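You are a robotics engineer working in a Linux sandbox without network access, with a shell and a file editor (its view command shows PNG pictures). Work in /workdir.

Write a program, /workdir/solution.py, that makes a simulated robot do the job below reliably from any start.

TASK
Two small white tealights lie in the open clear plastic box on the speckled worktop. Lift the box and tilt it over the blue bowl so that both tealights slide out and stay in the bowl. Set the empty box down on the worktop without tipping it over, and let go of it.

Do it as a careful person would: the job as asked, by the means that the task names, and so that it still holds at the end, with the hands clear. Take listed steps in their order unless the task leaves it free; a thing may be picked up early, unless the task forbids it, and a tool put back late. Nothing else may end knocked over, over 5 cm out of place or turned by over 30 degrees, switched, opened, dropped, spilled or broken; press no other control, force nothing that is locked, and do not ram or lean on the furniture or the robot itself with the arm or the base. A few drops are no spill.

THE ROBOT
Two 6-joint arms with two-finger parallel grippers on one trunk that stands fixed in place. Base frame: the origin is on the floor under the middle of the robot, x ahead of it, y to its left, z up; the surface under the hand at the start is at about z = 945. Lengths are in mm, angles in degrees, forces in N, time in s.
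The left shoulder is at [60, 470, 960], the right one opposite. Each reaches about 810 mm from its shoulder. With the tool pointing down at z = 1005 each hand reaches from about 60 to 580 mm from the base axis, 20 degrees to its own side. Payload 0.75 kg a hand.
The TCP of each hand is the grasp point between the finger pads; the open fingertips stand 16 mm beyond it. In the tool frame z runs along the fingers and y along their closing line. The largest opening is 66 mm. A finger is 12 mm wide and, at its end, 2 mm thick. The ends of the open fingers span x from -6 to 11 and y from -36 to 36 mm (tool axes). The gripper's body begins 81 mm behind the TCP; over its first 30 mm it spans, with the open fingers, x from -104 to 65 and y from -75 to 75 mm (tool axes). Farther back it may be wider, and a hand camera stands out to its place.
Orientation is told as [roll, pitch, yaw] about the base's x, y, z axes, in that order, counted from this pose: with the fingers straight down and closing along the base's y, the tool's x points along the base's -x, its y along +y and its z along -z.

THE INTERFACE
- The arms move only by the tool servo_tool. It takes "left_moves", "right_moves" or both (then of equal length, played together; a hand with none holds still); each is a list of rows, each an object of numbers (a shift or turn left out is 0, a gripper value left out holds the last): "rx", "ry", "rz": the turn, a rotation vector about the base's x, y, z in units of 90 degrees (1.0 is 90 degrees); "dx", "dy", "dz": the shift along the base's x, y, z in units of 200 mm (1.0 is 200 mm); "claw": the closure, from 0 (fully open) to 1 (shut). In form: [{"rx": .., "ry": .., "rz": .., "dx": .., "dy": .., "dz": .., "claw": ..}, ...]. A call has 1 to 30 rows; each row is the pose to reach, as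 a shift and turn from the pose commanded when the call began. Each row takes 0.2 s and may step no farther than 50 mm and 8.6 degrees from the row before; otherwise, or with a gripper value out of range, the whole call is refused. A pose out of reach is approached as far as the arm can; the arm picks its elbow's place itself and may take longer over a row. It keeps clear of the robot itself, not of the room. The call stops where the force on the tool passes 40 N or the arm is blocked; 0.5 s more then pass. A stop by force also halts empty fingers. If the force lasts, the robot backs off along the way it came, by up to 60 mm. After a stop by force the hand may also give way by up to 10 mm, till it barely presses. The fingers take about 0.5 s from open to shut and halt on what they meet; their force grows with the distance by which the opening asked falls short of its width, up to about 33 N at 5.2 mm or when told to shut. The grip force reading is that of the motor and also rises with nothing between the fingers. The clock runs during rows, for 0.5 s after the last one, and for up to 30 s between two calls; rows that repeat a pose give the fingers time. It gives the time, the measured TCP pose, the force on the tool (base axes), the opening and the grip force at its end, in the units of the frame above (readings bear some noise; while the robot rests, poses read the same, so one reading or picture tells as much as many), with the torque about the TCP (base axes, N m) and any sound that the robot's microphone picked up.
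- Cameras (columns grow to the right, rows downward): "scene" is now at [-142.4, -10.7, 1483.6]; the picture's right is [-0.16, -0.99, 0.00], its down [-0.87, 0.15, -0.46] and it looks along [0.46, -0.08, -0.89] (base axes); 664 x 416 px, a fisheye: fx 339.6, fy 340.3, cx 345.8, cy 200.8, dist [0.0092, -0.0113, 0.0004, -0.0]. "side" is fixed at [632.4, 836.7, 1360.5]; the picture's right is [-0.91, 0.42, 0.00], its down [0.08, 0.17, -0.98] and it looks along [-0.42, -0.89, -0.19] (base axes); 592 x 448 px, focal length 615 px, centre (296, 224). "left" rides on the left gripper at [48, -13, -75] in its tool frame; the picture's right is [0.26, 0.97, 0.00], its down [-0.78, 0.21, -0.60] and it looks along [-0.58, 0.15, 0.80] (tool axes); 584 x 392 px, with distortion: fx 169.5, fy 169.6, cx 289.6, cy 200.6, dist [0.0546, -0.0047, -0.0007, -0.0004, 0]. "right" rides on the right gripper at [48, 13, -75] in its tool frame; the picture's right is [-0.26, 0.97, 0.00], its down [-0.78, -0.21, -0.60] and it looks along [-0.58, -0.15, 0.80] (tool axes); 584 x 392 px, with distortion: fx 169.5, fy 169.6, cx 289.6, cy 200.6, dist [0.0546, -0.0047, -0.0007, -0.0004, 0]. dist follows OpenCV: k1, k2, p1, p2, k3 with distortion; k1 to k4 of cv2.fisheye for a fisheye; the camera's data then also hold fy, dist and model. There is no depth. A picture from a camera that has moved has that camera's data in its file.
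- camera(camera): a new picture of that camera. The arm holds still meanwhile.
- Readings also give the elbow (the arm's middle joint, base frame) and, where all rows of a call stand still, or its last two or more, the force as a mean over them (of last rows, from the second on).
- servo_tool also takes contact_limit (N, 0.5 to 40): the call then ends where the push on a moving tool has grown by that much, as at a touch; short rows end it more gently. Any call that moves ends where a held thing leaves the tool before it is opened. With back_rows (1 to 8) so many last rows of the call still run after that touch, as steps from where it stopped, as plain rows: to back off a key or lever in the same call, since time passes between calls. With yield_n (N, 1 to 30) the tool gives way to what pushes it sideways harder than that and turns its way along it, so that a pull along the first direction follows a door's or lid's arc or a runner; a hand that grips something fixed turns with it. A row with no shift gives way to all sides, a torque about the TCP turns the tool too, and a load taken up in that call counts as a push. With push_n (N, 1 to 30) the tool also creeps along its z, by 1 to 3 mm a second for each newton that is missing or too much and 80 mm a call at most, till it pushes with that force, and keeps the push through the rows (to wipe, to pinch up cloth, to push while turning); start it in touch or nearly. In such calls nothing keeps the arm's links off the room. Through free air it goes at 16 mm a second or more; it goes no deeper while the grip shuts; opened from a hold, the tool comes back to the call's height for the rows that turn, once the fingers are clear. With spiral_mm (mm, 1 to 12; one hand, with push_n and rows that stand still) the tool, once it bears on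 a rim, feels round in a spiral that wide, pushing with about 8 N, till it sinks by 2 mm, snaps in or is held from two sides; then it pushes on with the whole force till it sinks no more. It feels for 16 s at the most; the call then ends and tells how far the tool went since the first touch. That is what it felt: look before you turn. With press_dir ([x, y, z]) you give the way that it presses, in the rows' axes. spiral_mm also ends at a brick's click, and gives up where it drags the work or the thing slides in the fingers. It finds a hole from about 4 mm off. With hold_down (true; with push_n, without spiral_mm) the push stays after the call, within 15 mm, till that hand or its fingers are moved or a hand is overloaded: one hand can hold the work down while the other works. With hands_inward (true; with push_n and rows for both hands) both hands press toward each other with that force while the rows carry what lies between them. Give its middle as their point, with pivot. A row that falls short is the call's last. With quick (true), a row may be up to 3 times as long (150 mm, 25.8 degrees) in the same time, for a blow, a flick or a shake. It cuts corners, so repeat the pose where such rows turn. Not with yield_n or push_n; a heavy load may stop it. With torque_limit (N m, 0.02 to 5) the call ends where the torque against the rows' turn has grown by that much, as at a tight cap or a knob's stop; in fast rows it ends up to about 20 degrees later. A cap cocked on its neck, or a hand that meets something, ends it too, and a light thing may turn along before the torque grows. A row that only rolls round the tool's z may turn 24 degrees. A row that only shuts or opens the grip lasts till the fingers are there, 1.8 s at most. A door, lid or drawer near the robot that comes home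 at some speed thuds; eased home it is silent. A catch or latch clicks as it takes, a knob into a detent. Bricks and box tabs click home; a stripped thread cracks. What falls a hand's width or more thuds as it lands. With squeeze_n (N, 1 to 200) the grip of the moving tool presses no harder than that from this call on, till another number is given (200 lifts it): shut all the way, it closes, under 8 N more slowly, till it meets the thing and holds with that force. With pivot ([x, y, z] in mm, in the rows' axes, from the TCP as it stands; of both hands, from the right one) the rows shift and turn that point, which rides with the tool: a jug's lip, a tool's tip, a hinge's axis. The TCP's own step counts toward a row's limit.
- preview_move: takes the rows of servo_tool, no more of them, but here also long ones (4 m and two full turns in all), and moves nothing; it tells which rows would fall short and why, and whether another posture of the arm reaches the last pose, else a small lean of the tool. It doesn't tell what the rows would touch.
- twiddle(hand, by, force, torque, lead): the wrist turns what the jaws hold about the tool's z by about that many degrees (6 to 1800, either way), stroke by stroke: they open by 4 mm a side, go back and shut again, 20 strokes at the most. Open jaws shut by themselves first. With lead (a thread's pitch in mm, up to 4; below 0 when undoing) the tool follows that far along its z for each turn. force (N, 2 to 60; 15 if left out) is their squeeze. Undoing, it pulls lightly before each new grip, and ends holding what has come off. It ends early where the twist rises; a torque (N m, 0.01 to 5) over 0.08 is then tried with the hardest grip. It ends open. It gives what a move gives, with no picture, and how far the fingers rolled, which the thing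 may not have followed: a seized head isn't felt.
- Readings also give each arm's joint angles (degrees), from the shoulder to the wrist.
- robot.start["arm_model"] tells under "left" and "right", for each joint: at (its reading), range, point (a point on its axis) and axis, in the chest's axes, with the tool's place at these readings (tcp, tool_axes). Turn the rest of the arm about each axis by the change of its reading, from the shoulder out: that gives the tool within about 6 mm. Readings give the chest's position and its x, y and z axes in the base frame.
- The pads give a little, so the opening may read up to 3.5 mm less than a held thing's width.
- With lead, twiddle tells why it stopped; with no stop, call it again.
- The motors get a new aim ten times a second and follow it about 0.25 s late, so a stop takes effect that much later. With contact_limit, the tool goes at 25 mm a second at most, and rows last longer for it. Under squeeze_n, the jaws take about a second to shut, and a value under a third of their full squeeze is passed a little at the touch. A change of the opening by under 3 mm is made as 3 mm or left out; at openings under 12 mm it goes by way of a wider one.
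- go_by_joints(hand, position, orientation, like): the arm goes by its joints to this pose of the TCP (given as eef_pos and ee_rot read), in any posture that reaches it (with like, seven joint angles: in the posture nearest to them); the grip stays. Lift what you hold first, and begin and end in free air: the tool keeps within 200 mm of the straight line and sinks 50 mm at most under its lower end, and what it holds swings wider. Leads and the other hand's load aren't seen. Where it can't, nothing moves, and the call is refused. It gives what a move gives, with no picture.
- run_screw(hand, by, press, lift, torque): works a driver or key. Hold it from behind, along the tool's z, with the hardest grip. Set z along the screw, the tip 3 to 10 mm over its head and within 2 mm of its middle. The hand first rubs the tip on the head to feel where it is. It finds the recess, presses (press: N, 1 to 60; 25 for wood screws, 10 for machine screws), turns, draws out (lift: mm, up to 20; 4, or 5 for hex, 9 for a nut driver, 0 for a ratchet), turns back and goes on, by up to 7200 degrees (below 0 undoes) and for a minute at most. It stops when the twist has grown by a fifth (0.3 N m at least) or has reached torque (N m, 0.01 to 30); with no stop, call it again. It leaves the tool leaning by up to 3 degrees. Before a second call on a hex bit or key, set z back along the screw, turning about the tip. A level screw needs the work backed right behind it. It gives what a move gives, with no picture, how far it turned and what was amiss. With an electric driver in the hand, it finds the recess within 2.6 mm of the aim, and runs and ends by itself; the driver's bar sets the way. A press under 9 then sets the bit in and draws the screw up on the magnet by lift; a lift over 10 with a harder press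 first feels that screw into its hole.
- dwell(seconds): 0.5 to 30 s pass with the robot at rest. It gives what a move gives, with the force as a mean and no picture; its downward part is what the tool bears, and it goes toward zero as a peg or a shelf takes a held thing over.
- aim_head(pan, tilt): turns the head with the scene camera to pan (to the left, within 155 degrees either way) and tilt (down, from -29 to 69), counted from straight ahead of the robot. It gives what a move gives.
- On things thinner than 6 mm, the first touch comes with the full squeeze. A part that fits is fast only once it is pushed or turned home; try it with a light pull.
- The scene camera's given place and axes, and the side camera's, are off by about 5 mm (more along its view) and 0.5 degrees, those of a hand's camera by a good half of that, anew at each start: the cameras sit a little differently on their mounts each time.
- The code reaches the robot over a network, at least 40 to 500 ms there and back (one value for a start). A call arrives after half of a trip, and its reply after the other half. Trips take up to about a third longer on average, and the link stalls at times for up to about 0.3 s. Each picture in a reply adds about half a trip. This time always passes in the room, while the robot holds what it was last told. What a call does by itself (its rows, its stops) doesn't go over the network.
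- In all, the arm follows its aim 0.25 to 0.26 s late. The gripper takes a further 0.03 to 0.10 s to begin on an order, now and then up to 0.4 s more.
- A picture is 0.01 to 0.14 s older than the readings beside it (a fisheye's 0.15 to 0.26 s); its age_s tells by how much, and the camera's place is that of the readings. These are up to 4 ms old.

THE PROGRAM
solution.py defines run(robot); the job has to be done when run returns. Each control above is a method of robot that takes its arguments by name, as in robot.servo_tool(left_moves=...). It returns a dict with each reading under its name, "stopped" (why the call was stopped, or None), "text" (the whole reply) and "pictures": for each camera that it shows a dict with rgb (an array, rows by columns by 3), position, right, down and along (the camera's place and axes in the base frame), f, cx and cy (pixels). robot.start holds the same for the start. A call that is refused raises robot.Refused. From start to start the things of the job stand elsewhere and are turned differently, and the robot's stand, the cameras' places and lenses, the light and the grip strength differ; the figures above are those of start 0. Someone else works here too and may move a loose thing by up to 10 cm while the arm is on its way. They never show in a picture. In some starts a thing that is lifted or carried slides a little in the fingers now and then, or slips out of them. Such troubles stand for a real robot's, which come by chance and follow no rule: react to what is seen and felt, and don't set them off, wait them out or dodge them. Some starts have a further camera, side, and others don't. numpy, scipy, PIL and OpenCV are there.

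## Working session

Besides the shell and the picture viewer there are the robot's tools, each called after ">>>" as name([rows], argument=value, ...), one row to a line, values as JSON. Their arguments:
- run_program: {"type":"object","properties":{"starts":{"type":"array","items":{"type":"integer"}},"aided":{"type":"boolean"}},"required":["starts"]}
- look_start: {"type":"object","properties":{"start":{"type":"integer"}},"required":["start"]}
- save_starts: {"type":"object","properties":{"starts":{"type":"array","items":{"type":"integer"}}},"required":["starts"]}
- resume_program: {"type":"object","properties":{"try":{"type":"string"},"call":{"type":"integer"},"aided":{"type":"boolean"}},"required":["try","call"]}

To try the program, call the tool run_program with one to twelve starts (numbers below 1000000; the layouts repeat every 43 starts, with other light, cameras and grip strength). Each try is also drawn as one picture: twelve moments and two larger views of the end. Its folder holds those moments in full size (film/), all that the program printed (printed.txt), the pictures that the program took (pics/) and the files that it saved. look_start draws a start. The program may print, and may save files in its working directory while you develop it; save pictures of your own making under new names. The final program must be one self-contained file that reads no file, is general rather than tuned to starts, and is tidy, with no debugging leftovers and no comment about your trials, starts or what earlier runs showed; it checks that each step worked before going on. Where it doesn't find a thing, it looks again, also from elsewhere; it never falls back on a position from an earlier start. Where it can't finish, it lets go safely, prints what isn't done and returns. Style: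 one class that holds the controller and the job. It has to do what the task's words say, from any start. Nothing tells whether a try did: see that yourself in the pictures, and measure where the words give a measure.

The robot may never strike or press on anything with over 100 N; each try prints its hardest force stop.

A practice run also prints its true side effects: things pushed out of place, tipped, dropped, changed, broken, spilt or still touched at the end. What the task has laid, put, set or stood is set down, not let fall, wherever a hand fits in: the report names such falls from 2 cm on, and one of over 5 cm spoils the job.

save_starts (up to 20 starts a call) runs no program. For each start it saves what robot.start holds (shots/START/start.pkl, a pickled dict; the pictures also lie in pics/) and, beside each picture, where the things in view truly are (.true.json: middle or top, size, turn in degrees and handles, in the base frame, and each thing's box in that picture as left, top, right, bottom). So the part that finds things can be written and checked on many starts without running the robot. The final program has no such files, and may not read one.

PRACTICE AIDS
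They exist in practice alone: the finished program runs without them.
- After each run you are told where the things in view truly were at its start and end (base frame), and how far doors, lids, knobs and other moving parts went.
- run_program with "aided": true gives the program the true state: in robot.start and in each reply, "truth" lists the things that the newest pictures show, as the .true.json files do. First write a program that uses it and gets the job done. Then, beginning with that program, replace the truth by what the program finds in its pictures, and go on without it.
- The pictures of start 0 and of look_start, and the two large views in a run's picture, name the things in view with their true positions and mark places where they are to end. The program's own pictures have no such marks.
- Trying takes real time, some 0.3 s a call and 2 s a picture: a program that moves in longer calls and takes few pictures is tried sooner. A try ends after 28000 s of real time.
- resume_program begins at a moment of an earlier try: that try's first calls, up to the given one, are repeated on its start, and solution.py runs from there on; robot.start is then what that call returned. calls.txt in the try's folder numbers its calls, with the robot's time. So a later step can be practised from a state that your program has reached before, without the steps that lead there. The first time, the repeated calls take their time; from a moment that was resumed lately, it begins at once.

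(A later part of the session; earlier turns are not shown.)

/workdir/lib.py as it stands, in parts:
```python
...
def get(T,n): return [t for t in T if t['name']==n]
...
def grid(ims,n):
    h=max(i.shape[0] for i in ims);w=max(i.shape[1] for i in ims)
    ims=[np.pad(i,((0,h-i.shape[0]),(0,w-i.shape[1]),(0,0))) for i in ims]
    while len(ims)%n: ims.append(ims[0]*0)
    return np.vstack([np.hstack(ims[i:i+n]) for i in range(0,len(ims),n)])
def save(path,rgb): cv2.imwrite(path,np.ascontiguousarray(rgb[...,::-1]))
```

```bash
cd /workdir && ls && wc -l *.py
```

```text
__pycache__
crops.py
expl.py
fits.pkl
kin.py
lib.py
mont.py
pics
plan.py
plan2.py
runs
shots
solution.py
start0
summ.py
t1.py
t2.py
t3.py
t4.py
t5.py
t6.py
t7.py
t8.py
t9.py
v
vis.py
   17 crops.py
   34 expl.py
   29 kin.py
   46 lib.py
   12 mont.py
   44 plan.py
   84 plan2.py
   39 solution.py
   17 summ.py
   15 t1.py
   21 t2.py
   17 t3.py
   17 t4.py
   10 t5.py
   11 t6.py
   11 t7.py
   12 t8.py
   20 t9.py
   67 vis.py
  523 total
```

```bash
cd /workdir && cat lib.py kin.py expl.py solution.py
```

```text
import json,glob,pickle,os
import numpy as np, cv2
from scipy.spatial.transform import Rotation as Rot
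def truth(s):
    T={}
    for f in glob.glob(f'shots/{s}/pics/*.true.json'):
        for t in json.load(open(f))['things']:
            T[(t['name'],tuple(t['centre']))]=t
    return list(T.values())
def get(T,n): return [t for t in T if t['name']==n]
def start(s): return pickle.load(open(f'shots/{s}/start.pkl','rb'))
def camR(p):
    M=np.array([p['right'],p['down'],p['along']],float)
    u,_,vt=np.linalg.svd(M); return u@vt
def proj_c(p,C):
    fx=p['f'];fy=p.get('fy',fx);d=p.get('dist')
    if p.get('model')=='fisheye':
        r=np.hypot(C[...,0],C[...,1])+1e-9; th=np.arctan2(r,C[...,2]); t2=th*th
        s=th*(1+t2*(d[0]+t2*(d[1]+t2*(d[2]+t2*d[3]))))/r
        x=C[...,0]*s;y=C[...,1]*s
    else:
        z=np.maximum(C[...,2],1e-3);x=C[...,0]/z;y=C[...,1]/z
        if d is not None:
            r2=np.minimum(x*x+y*y,7); k=1+r2*(d[0]+r2*(d[1]+r2*d[4]))
            x,y=x*k+2*d[2]*x*y+d[3]*(r2+2*x*x),y*k+d[2]*(r2+2*y*y)+2*d[3]*x*y
    return np.stack([fx*x+p['cx'],fy*y+p['cy']],-1)
def proj(p,P):
    return proj_c(p,(np.asarray(P,float)-np.asarray(p['position']))@camR(p).T)
def ray(p,uv):
    uv=np.asarray(uv,float).reshape(-1,1,2);K=np.array([[p['f'],0,p['cx']],[0,p.get('fy',p['f']),p['cy']],[0,0,1]])
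    if p.get('model')=='fisheye': n=cv2.fisheye.undistortPoints(uv,K,np.array(p['dist'],float))
    else: n=cv2.undistortPointsIter(uv,K,np.array(p.get('dist',[0]*5),float),None,None,(3,50,1e-9))
    n=n.reshape(-1,2);d=np.c_[n,np.ones(len(n))]@camR(p)
    return d/np.linalg.norm(d,axis=1,keepdims=True)
def onplane(p,uv,z):
    d=ray(p,uv);o=np.asarray(p['position']);return o+d*((z-o[2])/d[:,2:3])
def topview(p,z,x0,x1,y0,y1,res=1.0):
    X,Y=np.meshgrid(np.arange(x1,x0,-res),np.arange(y1,y0,-res),indexing='ij')
    uv=proj(p,np.stack([X,Y,X*0+z],-1)).astype(np.float32)
    return cv2.remap(p['rgb'],uv[...,0],uv[...,1],cv2.INTER_CUBIC)
def grid(ims,n):
    h=max(i.shape[0] for i in ims);w=max(i.shape[1] for i in ims)
    ims=[np.pad(i,((0,h-i.shape[0]),(0,w-i.shape[1]),(0,0))) for i in ims]
    while len(ims)%n: ims.append(ims[0]*0)
    return np.vstack([np.hstack(ims[i:i+n]) for i in range(0,len(ims),n)])
def save(path,rgb): cv2.imwrite(path,np.ascontiguousarray(rgb[...,::-1]))
import numpy as np
from scipy.spatial.transform import Rotation as Rot
DOWN=np.diag([-1.,1,-1])
def rot(axis,deg): 
    a=np.asarray(axis,float); return Rot.from_rotvec(np.radians(deg)*a/np.linalg.norm(a)).as_matrix()
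def Rz(d): return rot([0,0,1],d)
def pose(R,p):
    T=np.eye(4);T[:3,:3]=R;T[:3,3]=p;return T
def read_pose(r,h='right'):
    return pose(Rot.from_euler('xyz',r[h+'_ee_rot'],degrees=True).as_matrix()@DOWN,r[h+'_eef_pos'])
L1,L2,L3=305.9,300.,200.
def ik(T,side=-1):
    """T (...,4,4) -> q (...,6) with q5>=0, slack mm"""
    R=T[...,:3,:3];W=T[...,:3,3]-L3*R[...,:,2]-np.array([60,470*side,960])
    q1=np.arctan2(W[...,1],W[...,0]);r=np.hypot(W[...,0],W[...,1]);D=np.hypot(r,W[...,2])
    bend=np.arccos(np.clip((D*D-L1*L1-L2*L2)/(2*L1*L2),-1,1))
    up=np.arctan2(r,W[...,2])-np.arctan2(L2*np.sin(bend),L1+L2*np.cos(bend))
    a=up+bend-np.pi/2
    c1,s1,ca,sa=np.cos(q1),np.sin(q1),np.cos(a),np.sin(a)
    fx=np.stack([c1*ca,s1*ca,-sa],-1);fy=np.stack([-s1,c1,0*c1],-1);fz=np.cross(fx,fy)
    F=np.stack([fx,fy,fz],-2)
    M=F@np.stack([R[...,:,2],R[...,:,1],-R[...,:,0]],-1)
    q5=np.arccos(np.clip(M[...,0,0],-1,1));q4=np.arctan2(M[...,1,0],-M[...,2,0]);q6=np.arctan2(M[...,0,1],M[...,0,2])
    off=np.arctan2(60,300)
    return np.degrees(np.stack([q1,up-off,bend+off,q4,q5,q6],-1)),L1+L2-D
def interp(A,B,mm=25,deg=6):
    rv=Rot.from_matrix(B[:3,:3]@A[:3,:3].T).as_rotvec();d=B[:3,3]-A[:3,3]
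    n=max(1,int(np.ceil(max(np.linalg.norm(d)/mm,np.degrees(np.linalg.norm(rv))/deg))))
    return [pose(Rot.from_rotvec(rv*i/n).as_matrix()@A[:3,:3],A[:3,3]+d*i/n) for i in range(1,n+1)]
import numpy as np,pickle
from kin import *
class X:
    def __init__(s,robot):
        s.r=robot;s.last=robot.start;s.log=[robot.start];s.h='right';s.cmd=pose(DOWN,[300,-470,1160]);s.tr=[];s.quiet=False
    def T(s): return read_pose(s.last,s.h)
    def note(s,r,tag=''):
        s.last=r;h=s.h
        if not s.quiet: print(tag,'t',r['time_s'],r[h+'_eef_pos'],r[h+'_ee_rot'],'F',r[h+'_force'],'op',r[h+'_opening'],r[h+'_finger_force'],'q',r[h+'_joint angles'],r['stopped'],list(r['pictures']))
    def path(s,Ts,claw=None,tag='',**kw):
        A=s.T()
        for i in range(0,len(Ts),30):
            rows=[]
            for T in Ts[i:i+30]:
                rv=Rot.from_matrix(T[:3,:3]@A[:3,:3].T).as_rotvec()/(np.pi/2);d=(T[:3,3]-A[:3,3])/200
                row=dict(zip(('rx','ry','rz','dx','dy','dz'),map(float,[*rv,*d])))
                if claw is not None: row['claw']=claw
                rows.append(row)
            s.cmd=pose(T[:3,:3]@A[:3,:3].T@s.cmd[:3,:3],s.cmd[:3,3]+T[:3,3]-A[:3,3]);A=T
            s.note(s.r.servo_tool(**{s.h+'_moves':rows},**kw),tag)
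            s.tr.append((tag,s.cmd,T,{k:v for k,v in s.last.items() if k not in('pictures','text')}))
            if s.last['stopped']: print(s.last['text']);break
    def go(s,B,claw=None,fix=1,mm=25,deg=6,tag='',**kw):
        s.path(interp(s.T(),B,mm,deg),claw,tag,**kw)
        for _ in range(fix): s.path(interp(s.T(),B,mm,deg),claw,tag+' fix',**kw)
    def grip(s,claw,**kw): s.note(s.r.servo_tool(**{s.h+'_moves':[{'claw':claw}]*3},**kw),'grip')
    def snap(s,*cams):
        for c in cams:
            r=s.r.camera(camera=c);s.log.append(r);s.last=r if s.h+'_eef_pos' in r else s.last
        return r
    def dump(s): pickle.dump([dict(x) for x in s.log],open('log.pkl','wb'));pickle.dump(s.tr,open('tr.pkl','wb'))
def thing(r,n): 
    T=r['truth']; T=T['things'] if isinstance(T,dict) else T
    return [t for t in T if t['name']==n]
import sys; sys.path.insert(0,'/workdir')
from expl import *
from plan2 import *
def run(robot):
    x=X(robot);x.quiet=True
    robot.aim_head(pan=-8,tilt=42)
    r=x.snap('scene')
    def look(r):
        b=thing(r,'food box')[0];w=thing(r,'cereal bowl')[0]
        return pose(Rz(b['yaw']),[*b['centre'][:2],945]),w['centre']
    def rep(tag,cams):
        for c in cams:
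            r=x.snap(c);x.log[-1].update(T=x.T(),H=H,tag=tag,op=x.last['right_opening'],q=x.last['right_joint angles'])
        return r
    B,bowl=look(r)
    x.go(pose(DOWN,[280,-350,1180]),fix=0)
    for it in range(3):
        W,(c,cg,g,L,end,psi,C)=plan(B,bowl);H=g['H']
        x.go(look_pose(B,radial(B,-1),-1),claw=0)
        r=rep('radial',('right','scene'));B2,bowl2=look(r)
        if np.abs(B2-B).max()<3 and np.abs(np.array(bowl)-bowl2).max()<3: break
        print('MOVED',B[:2,3],B2[:2,3],bowl,bowl2);B,bowl=B2,bowl2
    x.go(look_pose(B,(B@H)[:3,:3],-1));rep('aligned',('right','scene'))
    x.go(raised(B,H,-1,70)@H);rep('pre',('right',))
    x.go(shift([0,0,40])@B@H,claw=.2);x.go(B@H,fix=2);rep('at',('scene',))
    x.grip(1);rep('shut',('right','scene'))
    x.go(shift([0,0,25])@B@H);x.go(L@H);rep('up',('right','scene'))
    for T in C[1:]: x.go(T@H,fix=0)
    rep('over',('right','scene'))
    Ts=pour_pose(W.bowl,end,TH,psi)
    for th,T in zip(TH,Ts):
        x.go(T@H,fix=0,deg=4)
        if th in(60,135): rep(f'th{th}',('right','scene'))
    for T in Ts[::-1][1:]: x.go(T@H,fix=0)
    for T in C[::-1]: x.go(T@H,fix=0)
    rep('back',('right','scene'))
    x.go(shift([0,0,25])@B@H);x.go(B@H,fix=2)
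    x.grip(0.25);x.go(shift([0,0,40])@B@H,fix=0);x.go(look_pose(B,radial(B,-1),-1),claw=0);rep('end',('right','scene'))
    x.dump()
```

```bash
cd /workdir && cat plan.py plan2.py vis.py t4.py
```

```text
import numpy as np
from kin import *
TOP=945.;BL,BW,BH=81.,45.,61.;BOWL_R,BOWL_H=75.,68.;LEAN=8.
def outline(a,b,r,z,step=12):
    P=[]
    for k,(sx,sy) in enumerate(((1,1),(-1,1),(-1,-1),(1,-1))):
        for t in np.linspace(0,np.pi/2,4)+k*np.pi/2: P.append([sx*(a-r)+r*np.cos(t),sy*(b-r)+r*np.sin(t),z])
    P=np.array(P);Q=[]
    for i in range(len(P)):
        n=max(1,int(np.linalg.norm(P[i]-P[i-1])/step))
        Q+=[P[i-1]+(P[i]-P[i-1])*t/n for t in range(n)]
    return np.array(Q)
def block(x,y,z): return np.array([[a,b,c] for a in x for b in y for c in z],float)
BOXP=np.vstack([outline(BL,BW,20,BH,40),outline(69,34,15,0,40)])
BODY=np.vstack([block((-18,22),(-75,-38,0,38,75),(-97,-78)),block((42,64),(3,23),(-92,-72)),block((-112,-75),(-23,23),(-136,-96)),
  block((-36,36),(-36,36),(-135,-185,-235))])
def fingers(op):
    return np.vstack([block(x,(-y-op/2,-op/2,op/2,y+op/2),(z,)) for x,y,z in(((-4,9),2,16),((-14,15),13,-10),((-20,21),20,-26),((-26,31),25,-42),((-20,22),28,-62))])
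HAND=np.vstack([BODY,fingers(50)[::1]])
def apply(T,P): return P@np.swapaxes(T[...,:3,:3],-1,-2)+T[...,None,:3,3]
def rrect(P,a,b,r):
    q=np.abs(P[...,:2])-[a-r,b-r]
    return np.linalg.norm(np.maximum(q,0),axis=-1)+np.minimum(q.max(-1),0)-r
def grasps():
    out=[]
    for k in range(4):
        n=Rz(90*k)[:,0];half,span=(BL,BW) if k%2==0 else (BW,BL)
        up=np.cos(np.radians(LEAN))*np.array([0,0,1.])+np.sin(np.radians(LEAN))*n
        for sg in(1,-1):
            w=sg*np.cross([0,0,1],n)
            for t in range(0,61,5):
                for s in ((-6,0,6) if k%2==0 else (-36,-24,-12,0,12,24,36)):
                    z=-np.cos(np.radians(t))*up+np.sin(np.radians(t))*w;x=-np.sin(np.radians(t))*up-np.cos(np.radians(t))*w
                    H=pose(np.stack([x,np.cross(z,x),z],1),n*(half-6)+w*s+[0,0,BH-14])
                    P=apply(H,BODY);d=rrect(P,BL,BW,20)
                    cb=np.hypot(np.maximum(np.abs(d+3)-3,0),np.maximum(P[:,2]-BH,0)).min()
                    F=apply(H,fingers(44));F=F[F@n<half-10]
                    e=np.abs(F@w)-(span-3)
                    cf=np.hypot(np.maximum(np.abs(e)-3,0),np.maximum(F[:,2]-BH,0));cf[(e>0)&(F[:,2]<BH)]=0
                    out.append(dict(k=k,sg=sg,t=t,s=s,H=H,cb=cb,cf=cf.min(),w=w,n=n))
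    return out
if __name__=='__main__':
    for g in grasps():
        if g['k']<2 and g['t']>=20 and min(g['cb'],g['cf'])>7: print(g['k'],g['sg'],g['t'],g['s'],round(g['cb']),round(g['cf']),end=' | ')
from plan import *
import cv2
from scipy.spatial import ConvexHull
GS=[g for g in grasps() if min(g['cb'],g['cf'])>9 and g['t']<=50 and g['t']%10==0 or (g['t']==45 and g['s']==-12)]
def shift(v): return pose(np.eye(3),v)
def short(x,lim,scale): return (np.maximum(lim-x,0)/scale)**2
class World:
    def __init__(s,B,bowl):
        s.bowl=np.array(bowl[:2],float);s.B=B
        a=np.linspace(0,2*np.pi,12,endpoint=False)
        P=np.vstack([s.bowl+(BOWL_R+5)*np.c_[np.cos(a),np.sin(a)],apply(B,BOXP)[:,:2],[[60,-470],[60,470],[400,470]]])
        s.eq=ConvexHull(P).equations
    def beyond(s,P): return np.minimum((P[...,:2]@s.eq[:,:2].T+s.eq[:,2]).max(-1),P[...,0]-400).max(-1)
    def bowlgap(s,P):
        r=np.linalg.norm(P[...,:2]-s.bowl,axis=-1);h=P[...,2]-TOP-BOWL_H
        return np.hypot(np.maximum(r-BOWL_R,0),np.maximum(h,0)).min(-1)
    def hand(s,G,side,op=None):
        P=apply(G,HANDC if op is None else HAND);q,sl=ik(G,side)
        c=short(s.bowlgap(P),30,8)+short(apply(G,BODY)[...,2].min(-1)-TOP,45,10)+short(-s.beyond(P),0,20)
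        c+=short(sl,30,8)+short(q[...,4],25,5)+short(-q[...,4],-110,4)+short(-np.abs(q[...,3]),-150,7)+short(-np.abs(q[...,5]),-150,7)+short(-q[...,1],-60,4)
        return c+1e3*(sl<6),q
HANDC=np.vstack([BODY,fingers(4)])
TH=np.arange(0,136,15.);PSI=np.arange(-180,180,10.)
def pour_pose(bowl,end,th,psi):
    th,psi=np.broadcast_arrays(np.asarray(th,float),psi)
    R=Rot.from_euler('ZYZ',np.stack([psi,th,0*th+(0 if end>0 else 180)],-1).reshape(-1,3),degrees=True).as_matrix().reshape(th.shape+(3,3))
    T=np.zeros(th.shape+(4,4));T[...,:3,:3]=R;T[...,3,3]=1
    lip=R@np.array([end*BL,0,BH]);a=np.interp(th,[0,45,90],[30,25,-15])
    T[...,0,3]=bowl[0]+a*np.cos(np.radians(psi))-lip[...,0];T[...,1,3]=bowl[1]+a*np.sin(np.radians(psi))-lip[...,1]
    T[...,2,3]=TOP+BOWL_H+np.interp(th,[0,90],[30,22])-(R[...,2,:]@BOXP.T).min(-1)
    return T
def wrap(a): return (a+180)%360-180
def yaw_of(T): return np.degrees(np.arctan2(T[...,1,0],T[...,0,0]))
def level(xyz,yaw):
    yaw=np.asarray(yaw,float);T=np.zeros(yaw.shape+(4,4));c,s=np.cos(np.radians(yaw)),np.sin(np.radians(yaw))
    T[...,0,0]=c;T[...,0,1]=-s;T[...,1,0]=s;T[...,1,1]=c;T[...,2,2]=T[...,3,3]=1;T[...,:3,3]=xyz;return T
def raised(B,H,side,h):
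    L=shift([0,0,h])@B;G=L@H;W=G[:3,3]-L3*G[:3,2]-[60,470*side,960]
    back=max(0,35-ik(G,side)[1])*1.1
    return shift([*(-back*W[:2]/np.linalg.norm(W[:2])),0])@L
def move_cost(qa,qb):
    d=np.abs(qa-qb);return (d**2).sum(-1)/60**2+1e3*(d.max(-1)>60)
def plan_pour(W,L,H):
    best=(np.inf,)
    for end in(1,-1):
        T=pour_pose(W.bowl,end,TH[:,None],PSI[None])
        c,q=W.hand(T@H,-1);c+=short(-W.beyond(apply(T,BOXP)),0,20)
        f=np.linspace(0,1,7)[:,None]
        C=level(L[:3,3]+f[...,None]*(T[0,:,:3,3]-L[:3,3]),yaw_of(L)+f*wrap(yaw_of(T[0])-yaw_of(L)))
        cc,qc=W.hand(C@H,-1);cc+=short(-W.beyond(apply(C,BOXP)),0,20)
        acc=.5*cc.sum(0)+move_cost(qc[1:],qc[:-1]).sum(0);back=[]
        turn=np.abs(wrap(PSI[:,None]-PSI))
        for i in range(1,len(TH)):
            e=acc[None]+move_cost(q[i][:,None],q[i-1][None])+(turn/(30 if TH[i]<=90 else 15))**2*.3+1e3*(turn>30)
            back.append(e.argmin(1));acc=e.min(1)+.5*c[i]
        j=[acc.argmin()]
        for b in back[::-1]: j.append(b[j[-1]])
        if acc.min()<best[0]: best=(acc.min(),end,np.degrees(np.unwrap(np.radians(PSI[j[::-1]]))),C[:,j[-1]])
    return best
def grasp_cost(W,B,g,side):
    G=B@g['H'];L=raised(B,g['H'],side,98)
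    Ts=np.array([G,shift([0,0,25])@G,(B+L)/2@g['H'],L@g['H']])
    c,q=W.hand(Ts,side,1)
    return 2*c[0]+c[1:].sum()*.5+short(min(g['cb'],g['cf']),22,8)+(g['s']/40)**2+short(W.bowlgap(apply((B+L)/2,BOXP)),12,5),L
def plan(B,bowl,n=12):
    W=World(B,bowl);out=[]
    cs=sorted(((*grasp_cost(W,B,g,-1),i) for i,g in enumerate(GS)),key=lambda x:x[0])
    for c,L,i in cs[:n]:
        if out and c>min(o[0] for o in out): break
        p=plan_pour(W,L,GS[i]['H']);out.append((c+p[0],c,GS[i],L)+p[1:])
    return W,min(out,key=lambda o:o[0])
def true_gap(P,off):
    P=P-[off[0],off[1],0];g=[]
    for x,y,r,h in((603,-10,33,1000),(628,-100,36,1070),(704,60,35,1200),(722,-40,35,1200),(735,-135,40,1200),(750,-215,30,1120)):
        g.append(np.hypot(np.maximum(np.hypot(P[...,0]-x,P[...,1]-y)-r,0),np.maximum(P[...,2]-h,0)).min())
    for lo,hi in(((440,-545,900),(760,-295,1035)),((500,-545,900),(760,-295,1120)),((520,-545,900),(760,-320,1290)),((445,-440,1060),(560,-400,1200))):
        g.append(np.linalg.norm(np.maximum(np.maximum(np.array(lo)-P,P-hi),0),axis=-1).min())
    return min(g)
CAM={-1:(np.array([48,13,-75.]),np.array([-.58,-.15,.80]),np.array([-.78,-.21,-.60])),1:(np.array([48,-13,-75.]),np.array([-.58,.15,.80]),np.array([-.78,.21,-.60]))}
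def look_pose(B,R,side,dist=205):
    d=R@np.array([-.10,0,.995]);c=B[:3,3]+[0,0,40]
    return pose(R,c-dist*d-R@CAM[side][0])
def radial(B,side,t=40):
    v=B[:2,3]-[60,470*side];return Rz(np.degrees(np.arctan2(v[1],v[0])))@rot([0,1,0],-t)@DOWN
import numpy as np, cv2
from lib import proj as project, camR
from plan2 import apply, level, TOP, BH, BL, BW, shift, BOWL_R, BOWL_H
def loop(a,b,r,z,n=56):
    """evenly spaced points on a rounded rectangle with outward normals"""
    t=np.linspace(0,2*np.pi,400,endpoint=False)+1e-3
    N=np.c_[np.cos(t),np.sin(t)];P=np.sign(N)*[a-r,b-r]+r*N
    P=np.vstack([P,P[:1]]);s=np.r_[0,np.cumsum(np.linalg.norm(np.diff(P,axis=0),axis=1))]
    u=(np.arange(n)+.5)*s[-1]/n;ang=np.interp(u,s,np.r_[t,t[0]+2*np.pi])
    return np.c_[np.interp(u,s,P[:,0]),np.interp(u,s,P[:,1]),np.full(n,z)],np.c_[np.cos(ang),np.sin(ang),np.zeros(n)]
class View:
    def __init__(s,pic,sigma):
        s.pic=pic;s.eye=np.array(pic['position'],float)
        f=cv2.GaussianBlur(pic['rgb'].astype(np.float32),(0,0),sigma)+8
        b=np.log(f[...,2]);c=b-np.log(f[...,0]);s.cool=c;s.b=b
        def grad(a,eps):
            g=np.dstack([cv2.Sobel(a,cv2.CV_32F,1,0),cv2.Sobel(a,cv2.CV_32F,0,1)])/8*sigma
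            return g/np.sqrt((g**2).sum(-1,keepdims=True)+eps**2)
        s.G=np.dstack([grad(c,EPS[0]),grad(b,EPS[1])]).astype(np.float32)
    def at(s,img,uv):
        m=uv.reshape(-1,uv.shape[-2],2).astype(np.float32)
        o=np.concatenate([cv2.remap(img,m[i:i+30000],None,cv2.INTER_LINEAR) for i in range(0,len(m),30000)])
        return o.reshape(uv.shape[:-1]+img.shape[2:])
    def edges(s,T,P,N):
        """per point: step across the loop (inside minus outside) in cool, blue; facing; length"""
        W=apply(T,P);Nw=N@np.swapaxes(T[...,:3,:3],-1,-2)
        uv=project(s.pic,W);t=np.roll(uv,-1,-2)-np.roll(uv,1,-2);L=np.linalg.norm(t,axis=-1)+1e-6
        n=np.stack([-t[...,1],t[...,0]],-1)/L[...,None]
        v=s.eye-W;v/=np.linalg.norm(v,axis=-1,keepdims=True)
        up=(v*T[...,None,:3,2]).sum(-1);n*=-np.sign(up)[...,None]
        g=s.at(s.G,uv);out=[]
        for k in(0,2):
            d=(g[...,k:k+2]*n).sum(-1);m=np.hypot(g[...,k],g[...,k+1])+1e-6
            out.append(d*(d/m)**2)
        return out[0],out[1],(v*Nw).sum(-1),up,L
EPS=[.012,.03]
DIM=dict(a=81,b=45,r=20,z=60,a0=69,b0=34,r0=15,z0=2)
def box_feats(V,T,D=DIM,n=56):
    c,b,f,up,L=V.edges(T,*loop(D['a'],D['b'],D['r'],D['z'],n))
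    front=1/(1+np.exp(-np.clip((f-.17*up)*np.sign(up)/.04,-30,30)))
    w1=L*(1-front);w3=L*front
    c2,b2,f2,up2,L2=V.edges(T,*loop(D['a0'],D['b0'],D['r0'],D['z0'],n))
    w2=L2/(1+np.exp(-np.clip((f2-.17*up2)*np.sign(up2)/.04,-30,30)))
    m=lambda a,w:(a*w).sum(-1)/L.sum(-1)
    return np.stack([m(c,w1),m(b,w1),m(abs(b),w1),m(c2,w2),m(b2,w2),m(abs(b2),w2),m(c,w3),m(b,w3),m(abs(b),w3)],-1)
WT=np.array([1,.5,.5,1,.3,.5,0,0,.3])
def box_score(V,T,D=DIM,n=56): return box_feats(V,T,D,n)@WT
def climb(f,x,steps,rounds=4):
    x=np.array(x,float);steps=np.array(steps,float);k=len(x)
    O=np.stack(np.meshgrid(*[[0,-1,1]]*k,indexing='ij'),-1).reshape(-1,k)
    for _ in range(rounds):
        for _ in range(8):
            v=f(x+O*steps);i=v.argmax();x=x+O[i]*steps
            if i==0: break
        steps=steps/2
    return x,v[i]
def stand(X): return level(np.c_[X[:,:2],np.full(len(X),TOP)],X[:,2])
def find_box(pic,xr=(300,700),yr=(-330,260),top=12):
    V=View(pic,2.2);F=View(pic,.9)
    X=np.stack(np.meshgrid(np.arange(*xr,10.),np.arange(*yr,10.),np.arange(0,180,12.),indexing='ij'),-1).reshape(-1,3)
    sc=np.concatenate([box_score(V,stand(X[i:i+4000]),n=24) for i in range(0,len(X),4000)])
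    res=[]
    for _ in range(top):
        i=sc.argmax();x=X[i]
        sc[(np.abs(X[:,:2]-x[:2]).max(1)<15)&(np.abs((X[:,2]-x[2]+90)%180-90)<20)]=-9
        res.append(climb(lambda Y:box_score(F,stand(Y)),x,(3,3,4),3))
    return sorted(res,key=lambda r:-r[1])
from lib import *
from plan2 import *
import time
def offset(s):
    for k in(s,s+43):
        if not os.path.exists(f'shots/{k}'): continue
        T=truth(k)
        for n,ref in(('back large ring knob',(290,145)),('front large ring knob',(290,490)),('jug mixer',(594,-420)),('mixer dial',(429,-480)),('jug mixer plug',(370,-678)),('oven mode dial',(284,472))):
            if get(T,n): return np.array(get(T,n)[0]['centre'][:2])-ref
if __name__=='__main__':
  print(len(GS))
  for s in range(43):
    T=truth(s);b=get(T,'food box')[0];w=get(T,'cereal bowl')[0];off=offset(s)
    B=pose(Rz(b['yaw']),[*b['centre'][:2],945]);t=time.time()
    W,(c,cg,g,L,end,psi,C)=plan(B,w['centre'])
    Ts=np.concatenate([C,pour_pose(W.bowl,end,TH,psi)]);G=Ts@g['H'];q,sl=ik(G)
    print(s,off.astype(int),f"c {c:.0f} cg {cg:.0f} {'long' if g['k']%2 else 'short'} t{g['t']} s{g['s']} psi {psi[0]:.0f} {psi[5]:.0f} {psi[-1]:.0f} slack {ik(B@g['H'])[1]:.0f} {sl.min():.0f} q5 {q[:,4].min():.0f} bowl {W.bowlgap(apply(B@g['H'],HAND)):.0f} {W.bowlgap(apply(G,HANDC)).min():.0f} z {apply(G,HANDC)[...,2].min()-945:.0f} true {true_gap(apply(B@g['H'],HAND),off):.0f} {true_gap(apply(G,HANDC),off):.0f} {true_gap(apply(Ts,BOXP),off):.0f} {time.time()-t:.1f}s")
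```

View /workdir/v/m1.png

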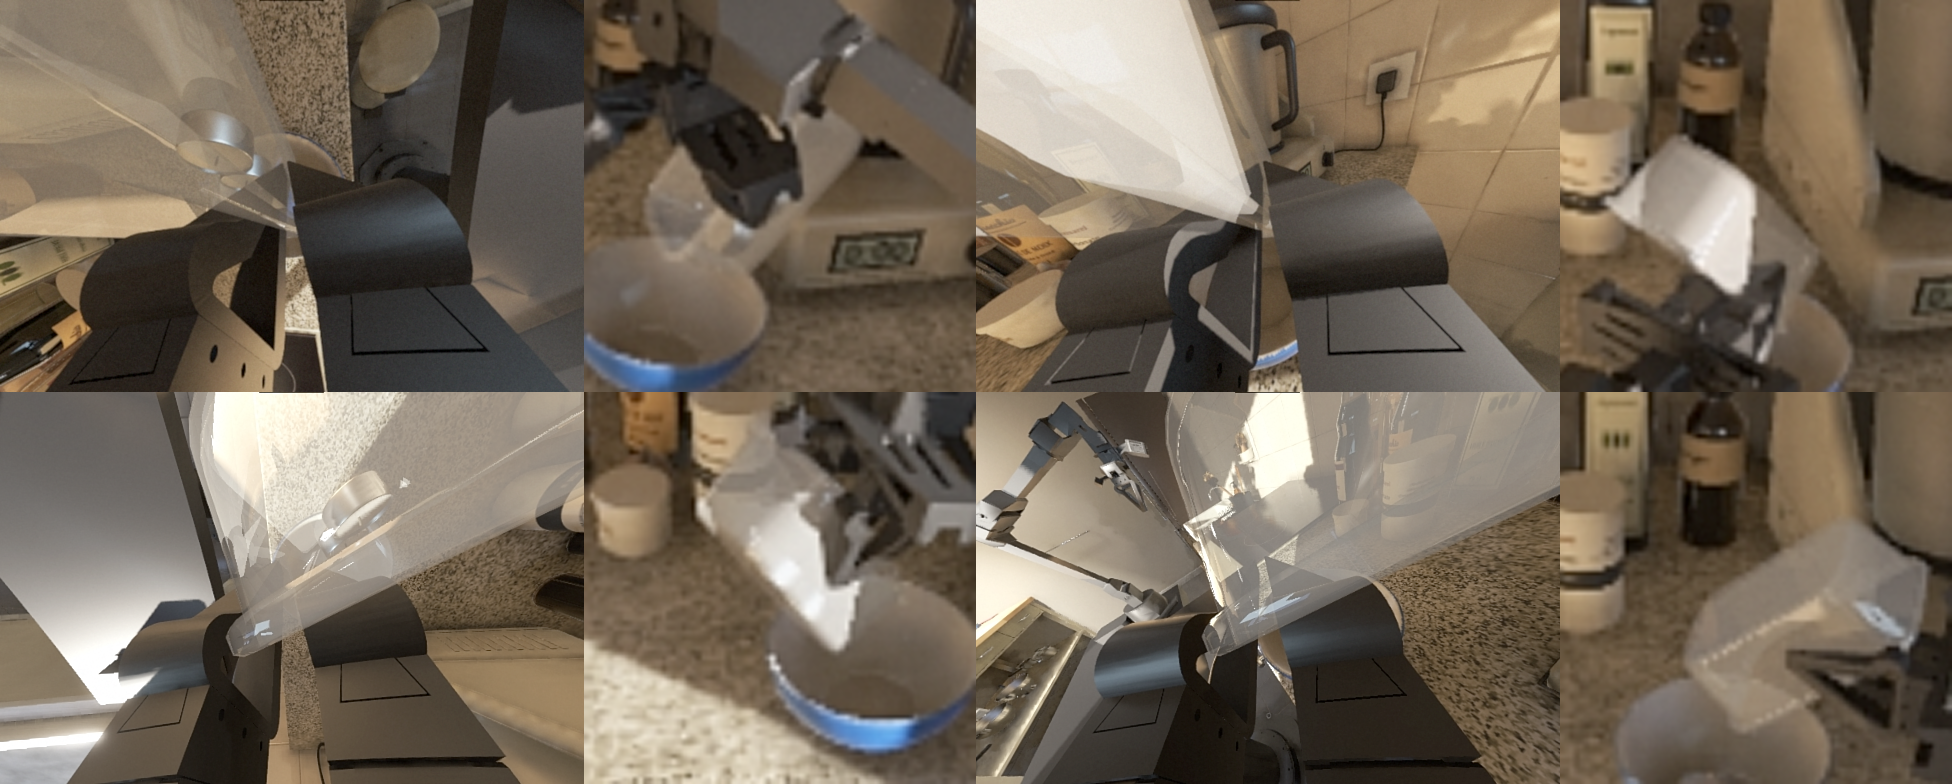

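```bash
cd /workdir && cat t8.py t9.py t7.py; ls runs; ls runs/007_start5 runs/007_start5/film
```

```text
from lib import *
from plan2 import *
import sys
for d in sys.argv[1:]:
    L=pickle.load(open(d+'/log.pkl','rb'));print(d)
    for r in L:
        if 'tag' in r and 'scene' in r['pictures'] and r['tag'] not in('radial','aligned'):
            T=r['truth'];T=T['things'] if isinstance(T,dict) else T
            E=r['T']@np.linalg.inv(r['H']);b=get(T,'food box')[0];w=get(T,'cereal bowl')[0]
            print(' ',r['tag'],r['op'],'d',np.round(b['centre']-(E@[0,0,30.5,1])[:3]).astype(int),'tilt',round(np.degrees(np.arccos(E[2,2]))),b['tilt'],'dyaw',round(wrap(b['yaw']-yaw_of(E))),[(np.array(t['centre'])-[*w['centre'][:2],945]).astype(int).tolist() for t in get(T,'tealight')])
    tr=pickle.load(open(d+'/tr.pkl','rb'))
    print('  op',' '.join(f"{r['time_s']:.0f}:{r['right_opening']}" for i,(_,c,T,r) in enumerate(tr) if i and abs(r['right_opening']-tr[i-1][3]['right_opening'])>.5), [(r['time_s'],k,r[k]) for _,c,T,r in tr for k in r if 'sound' in k or 'hear' in k or (k=='stopped' and r[k])])
from lib import *
from plan2 import *
import sys
def crop(p,P,k,size=470,g=.8):
    u,v=proj(p,P).astype(int);im=np.pad(p['rgb'],((200,200),(200,200),(0,0)))[v+200-k:v+200+k,u+200-k:u+200+k]
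    return cv2.resize((255*(im/255.)**g).astype(np.uint8),(size,size),interpolation=cv2.INTER_CUBIC)
if __name__=='__main__':
  ims=[]
  for d in(5,14):
    L=pickle.load(open(f'runs/007_start{d}/log.pkl','rb'))
    for r in L:
        if r.get('tag') in('th60.0','th135.0'):
            E=r['T']@np.linalg.inv(r['H'])
            if 'scene' in r['pictures']:
                T=r['truth'];T=T['things'] if isinstance(T,dict) else T
                b=get(T,'food box')[0]
                print(d,r['tag'],np.round(r['H'][:3,3]),[(np.round(E[:3,:3].T@(np.array(t['centre'])-b['centre'])+[0,0,30.5]).tolist(),t['tilt']) for t in get(T,'tealight')])
                ims.append(crop(r['pictures']['scene'],E[:3,3],60,392))
            else: ims.append((255*(r['pictures']['right']['rgb']/255.)**.8).astype(np.uint8))
  save('v/m1.png',np.vstack([np.hstack(ims[:4]),np.hstack(ims[4:])]))
from lib import *
from vis import *
import time,sys
R={}
for s in range(60):
    p=start(s)['pictures']['scene'];b=get(truth(s),'food box')[0];t=time.time()
    res=find_box(p);x,v=res[0];e=x-[*b['centre'][:2],b['yaw']];e[2]=(e[2]+90)%180-90
    far=[r[1] for r in res if np.abs(r[0]-x)[:2].max()>8 or abs((r[0][2]-x[2]+90)%180-90)>8]
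    R[s]=x
    print(s,np.round(e).astype(int),f'{v:.2f} {max(far+[0]):.2f}',end=' | ')
print(time.time()-t);pickle.dump(R,open('fits.pkl','wb'))
004_start6
005_start0
006_start1
006_start16
007_start11
007_start14
007_start18
007_start26
007_start3
007_start5
007_start7
007_start9
runs/007_start5:
calls.txt
film
film.png
log.pkl
pics
printed.txt
solution.py
tr.pkl

runs/007_start5/film:
00_0s.png
01_7s.png
02_12s.png
03_20s.png
04_26s.png
05_33s.png
06_40s.png
07_49s.png
08_56s.png
09_67s.png
10_78s.png
11_83s.png
```

```bash
cd /workdir && cat > t10.py <<'E'
from lib import *
import sys
ims=[]
for d in sys.argv[1:]:
    L=pickle.load(open(f'runs/007_start{d}/log.pkl','rb'))
    for r in L:
        if r.get('tag') in('aligned','pre','up','over') and 'right' in r['pictures']:
            ims.append(cv2.resize((255*(r['pictures']['right']['rgb']/255.)**.8).astype(np.uint8),None,fx=.85,fy=.85,interpolation=cv2.INTER_AREA))
save('v/m1.png',grid(ims,4))
E
python3 t10.py 3 9 18 26 && python3 t8.py runs/007_start18 runs/007_start14 runs/007_start9; python3 -c "
import pickle
L=pickle.load(open('runs/007_start18/log.pkl','rb'));r=L[5];print(r.keys());print(r['truth']);print({k:v for k,v in r['pictures'][list(r['pictures'])[0]].items() if k!='rgb'})"
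```

```text
runs/007_start18
  at 53.0 d [4 2 9] tilt 1 0 dyaw -1 [[28, 189, 23], [-7, 235, 13]]
  shut 2.2 d [ 1  1 10] tilt 1 0 dyaw 0 [[34, 184, 13], [-9, 232, 13]]
  up 2.2 d [ 3  3 12] tilt 0 1 dyaw -1 [[-4, 149, 122], [-46, 198, 122]]
  over 2.2 d [-2  4 23] tilt 1 13 dyaw 3 [[-48, -57, 130], [-8, -7, 141]]
  th60.0 2.2 d [-1 21 25] tilt 59 55 dyaw -4 [[2, -40, 172], [4, -17, 142]]
  th135.0 2.2 d [-20  42  -3] tilt 135 130 dyaw 6 [[-268, -18, -926], [-54, 638, -926]]
  back 2.2 d [0 8 2] tilt 0 5 dyaw 0 [[-160, 92, -926], [-88, 607, -926]]
  end 66.0 d [  -2   81 -107] tilt 13 0 dyaw 87 [[-160, 92, -926], [-88, 607, -926]]
  op 18:53.0 21:53.5 26:2.2 88:49.2 91:66.0 [(56.1, 'heard', 'thud, thud, thud, thud')]
runs/007_start14
  at 52.8 d [0 1 2] tilt 1 0 dyaw 0 [[-48, 181, 12], [12, 179, 12]]
  shut 6.6 d [-6  1  3] tilt 0 1 dyaw 8 [[-55, 179, 13], [4, 191, 14]]
  up 6.3 d [-6  2  2] tilt 1 3 dyaw 10 [[-53, 181, 119], [5, 194, 121]]
  over 5.9 d [-4  4 -4] tilt 0 7 dyaw 10 [[-61, 62, 107], [-12, 28, 107]]
  th60.0 5.9 d [-2  3  7] tilt 59 58 dyaw 19 [[-7, 72, 147], [-4, 51, 116]]
  th135.0 5.6 d [  4 -17  -2] tilt 135 131 dyaw -16 [[-28, -470, 8], [-1, 12, 16]]
  back 5.6 d [-7  3  1] tilt 1 6 dyaw 10 [[-28, -470, 8], [-1, 12, 16]]
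  end 66.1 d [  42   31 -109] tilt 12 0 dyaw -48 [[-28, -470, 8], [-1, 12, 16]]
  op 19:52.8 28:6.6 95:49.0 98:66.1 [(59.0, 'heard', 'thud')]
runs/007_start9
  at 53.0 d [0 0 0] tilt 0 0 dyaw 0 [[-49, 177, 12], [9, 195, 12]]
  shut 3.6 d [ 1 -6 -2] tilt 0 0 dyaw 0 [[-48, 174, 13], [10, 190, 13]]
  up 3.4 d [ 2 -7 -3] tilt 0 1 dyaw 0 [[-69, 139, 112], [-11, 156, 112]]
  over 3.4 d [ 2 -6 -7] tilt 0 2 dyaw 2 [[-68, -48, 106], [-17, -16, 104]]
  th60.0 3.4 d [ 3 -8  0] tilt 60 62 dyaw 9 [[40, -64, 131], [20, -53, 101]]
  th135.0 3.4 d [ 3 -1 10] tilt 135 137 dyaw -6 [[-15, 0, 16], [18, 11, 25]]
  back 3.4 d [ 4 -5 -3] tilt 0 1 dyaw 3 [[-15, 0, 16], [18, 11, 25]]
  end 65.9 d [  16   70 -106] tilt 9 0 dyaw -24 [[-15, 0, 16], [18, 11, 25]]
  op 20:53.0 29:3.6 98:49.4 100:65.9 [(59.6, 'heard', 'thud')]
dict_keys(['stopped', 'text', 'taken', 'truth', 'pictures', 'T', 'H', 'tag', 'op', 'q'])
[{'name': 'food box', 'centre': [463.0, -16.0, 975.0], 'size': [162.0, 90.0, 61.0], 'yaw': 134.0, 'tilt': 0, 'foot_top_z': [945.0, 1006.0]}, {'name': 'cereal bowl', 'centre': [447.0, -219.0, 979.0], 'size': [150.0, 148.0, 68.0], 'yaw': -88.0, 'tilt': 0, 'foot_top_z': [945.0, 1013.0]}, {'name': 'tealight', 'centre': [484.0, -38.0, 957.0], 'size': [38.0, 38.0, 17.0], 'yaw': 44.0, 'tilt': 0, 'foot_top_z': [949.0, 966.0]}, {'name': 'tealight', 'centre': [442.0, 6.0, 957.0], 'size': [38.0, 38.0, 17.0], 'yaw': 44.0, 'tilt': 0, 'foot_top_z': [949.0, 966.0]}, {'name': 'salt pot lid', 'centre': [703.0, -60.0, 994.0], 'size': [69.0, 67.0, 9.0], 'yaw': -162.0, 'tilt': 0, 'foot_top_z': [989.0, 998.0]}, {'name': 'salt pot', 'centre': [703.0, -60.0, 970.0], 'size': [62.0, 62.0, 50.0], 'yaw': -162.0, 'tilt': 0, 'foot_top_z': [945.0, 995.0]}, {'name': 'back large ring knob', 'centre': [390.0, 95.0, 872.0],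 'handles': [[380.0, 95.0, 872.0]], 'moves': 'turns', 'axis': [1.0, 0.0, 0.0], 'pivot': [400.0, 95.0, 872.0], 'now': 0.0, 'shut_open': [0.0, 150.0]}, {'name': 'bicarbonate lid', 'centre': [728.0, -150.0, 1061.0], 'size': [75.0, 73.0, 11.0], 'yaw': -162.0, 'tilt': 0, 'foot_top_z': [1055.0, 1066.0]}, {'name': 'bicarbonate tub', 'centre': [728.0, -150.0, 1004.0], 'size': [68.0, 68.0, 118.0], 'yaw': -162.0, 'tilt': 0, 'foot_top_z': [945.0, 1063.0]}, {'name': 'front large ring knob', 'centre': [390.0, 440.0, 872.0], 'handles': [[380.0, 440.0, 872.0]], 'moves': 'turns', 'axis': [1.0, 0.0, 0.0], 'pivot': [400.0, 440.0, 872.0], 'now': 0.0, 'shut_open': [0.0, 150.0]}, {'name': 'garlic bulb', 'centre': [762.0, -75.0, 973.0], 'size': [54.0, 51.0, 56.0], 'yaw': -90.0, 'tilt': 0, 'foot_top_z': [945.0, 1001.0]}, {'name': 'front small ring knob', 'centre': [390.0, 325.0, 872.0], 'handles': [[380.0, 325.0, 872.0]], 'moves': 'turns', 'axis': [1.0, 0.0, 0.0], 'pivot': [400.0, 325.0, 872.0], 'now': 0.0, 'shut_open': [0.0, 150.0]}, {'name': 'wine vinegar bottle', 'centre': [804.0, 10.0, 1071.0], 'size': [78.0, 78.0, 253.0], 'yaw': -159.0, 'tilt': 0, 'foot_top_z': [945.0, 1198.0]}, {'name': 'back small ring knob', 'centre': [390.0, 210.0, 872.0], 'handles': [[380.0, 210.0, 872.0]], 'moves': 'turns', 'axis': [1.0, 0.0, 0.0], 'pivot': [400.0, 210.0, 872.0], 'now': 0.0, 'shut_open': [0.0, 150.0]}, {'name': 'wine vinegar bottle cap', 'centre': [804.0, 10.0, 1191.0], 'size': [32.0, 31.0, 19.0], 'yaw': -159.0, 'tilt': 0, 'foot_top_z': [1182.0, 1201.0]}, {'name': 'walnut oil bottle', 'centre': [822.0, -90.0, 1075.0], 'size': [64.0, 64.0, 261.0], 'yaw': -134.0, 'tilt': 0, 'foot_top_z': [945.0, 1206.0]}]
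{'position': array([-121.6,  -12.1, 1511. ]), 'right': array([-0.1407, -0.9901,  0.    ]), 'down': array([-0.6621,  0.0941, -0.7435]), 'along': array([ 0.7361, -0.1046, -0.6688]), 'f': 339.6, 'cx': 345.8, 'cy': 200.8, 'fy': 340.3, 'dist': array([ 0.0092, -0.0113,  0.0004, -0.    ]), 'model': 'fisheye', 'age_s': 0.202}
```

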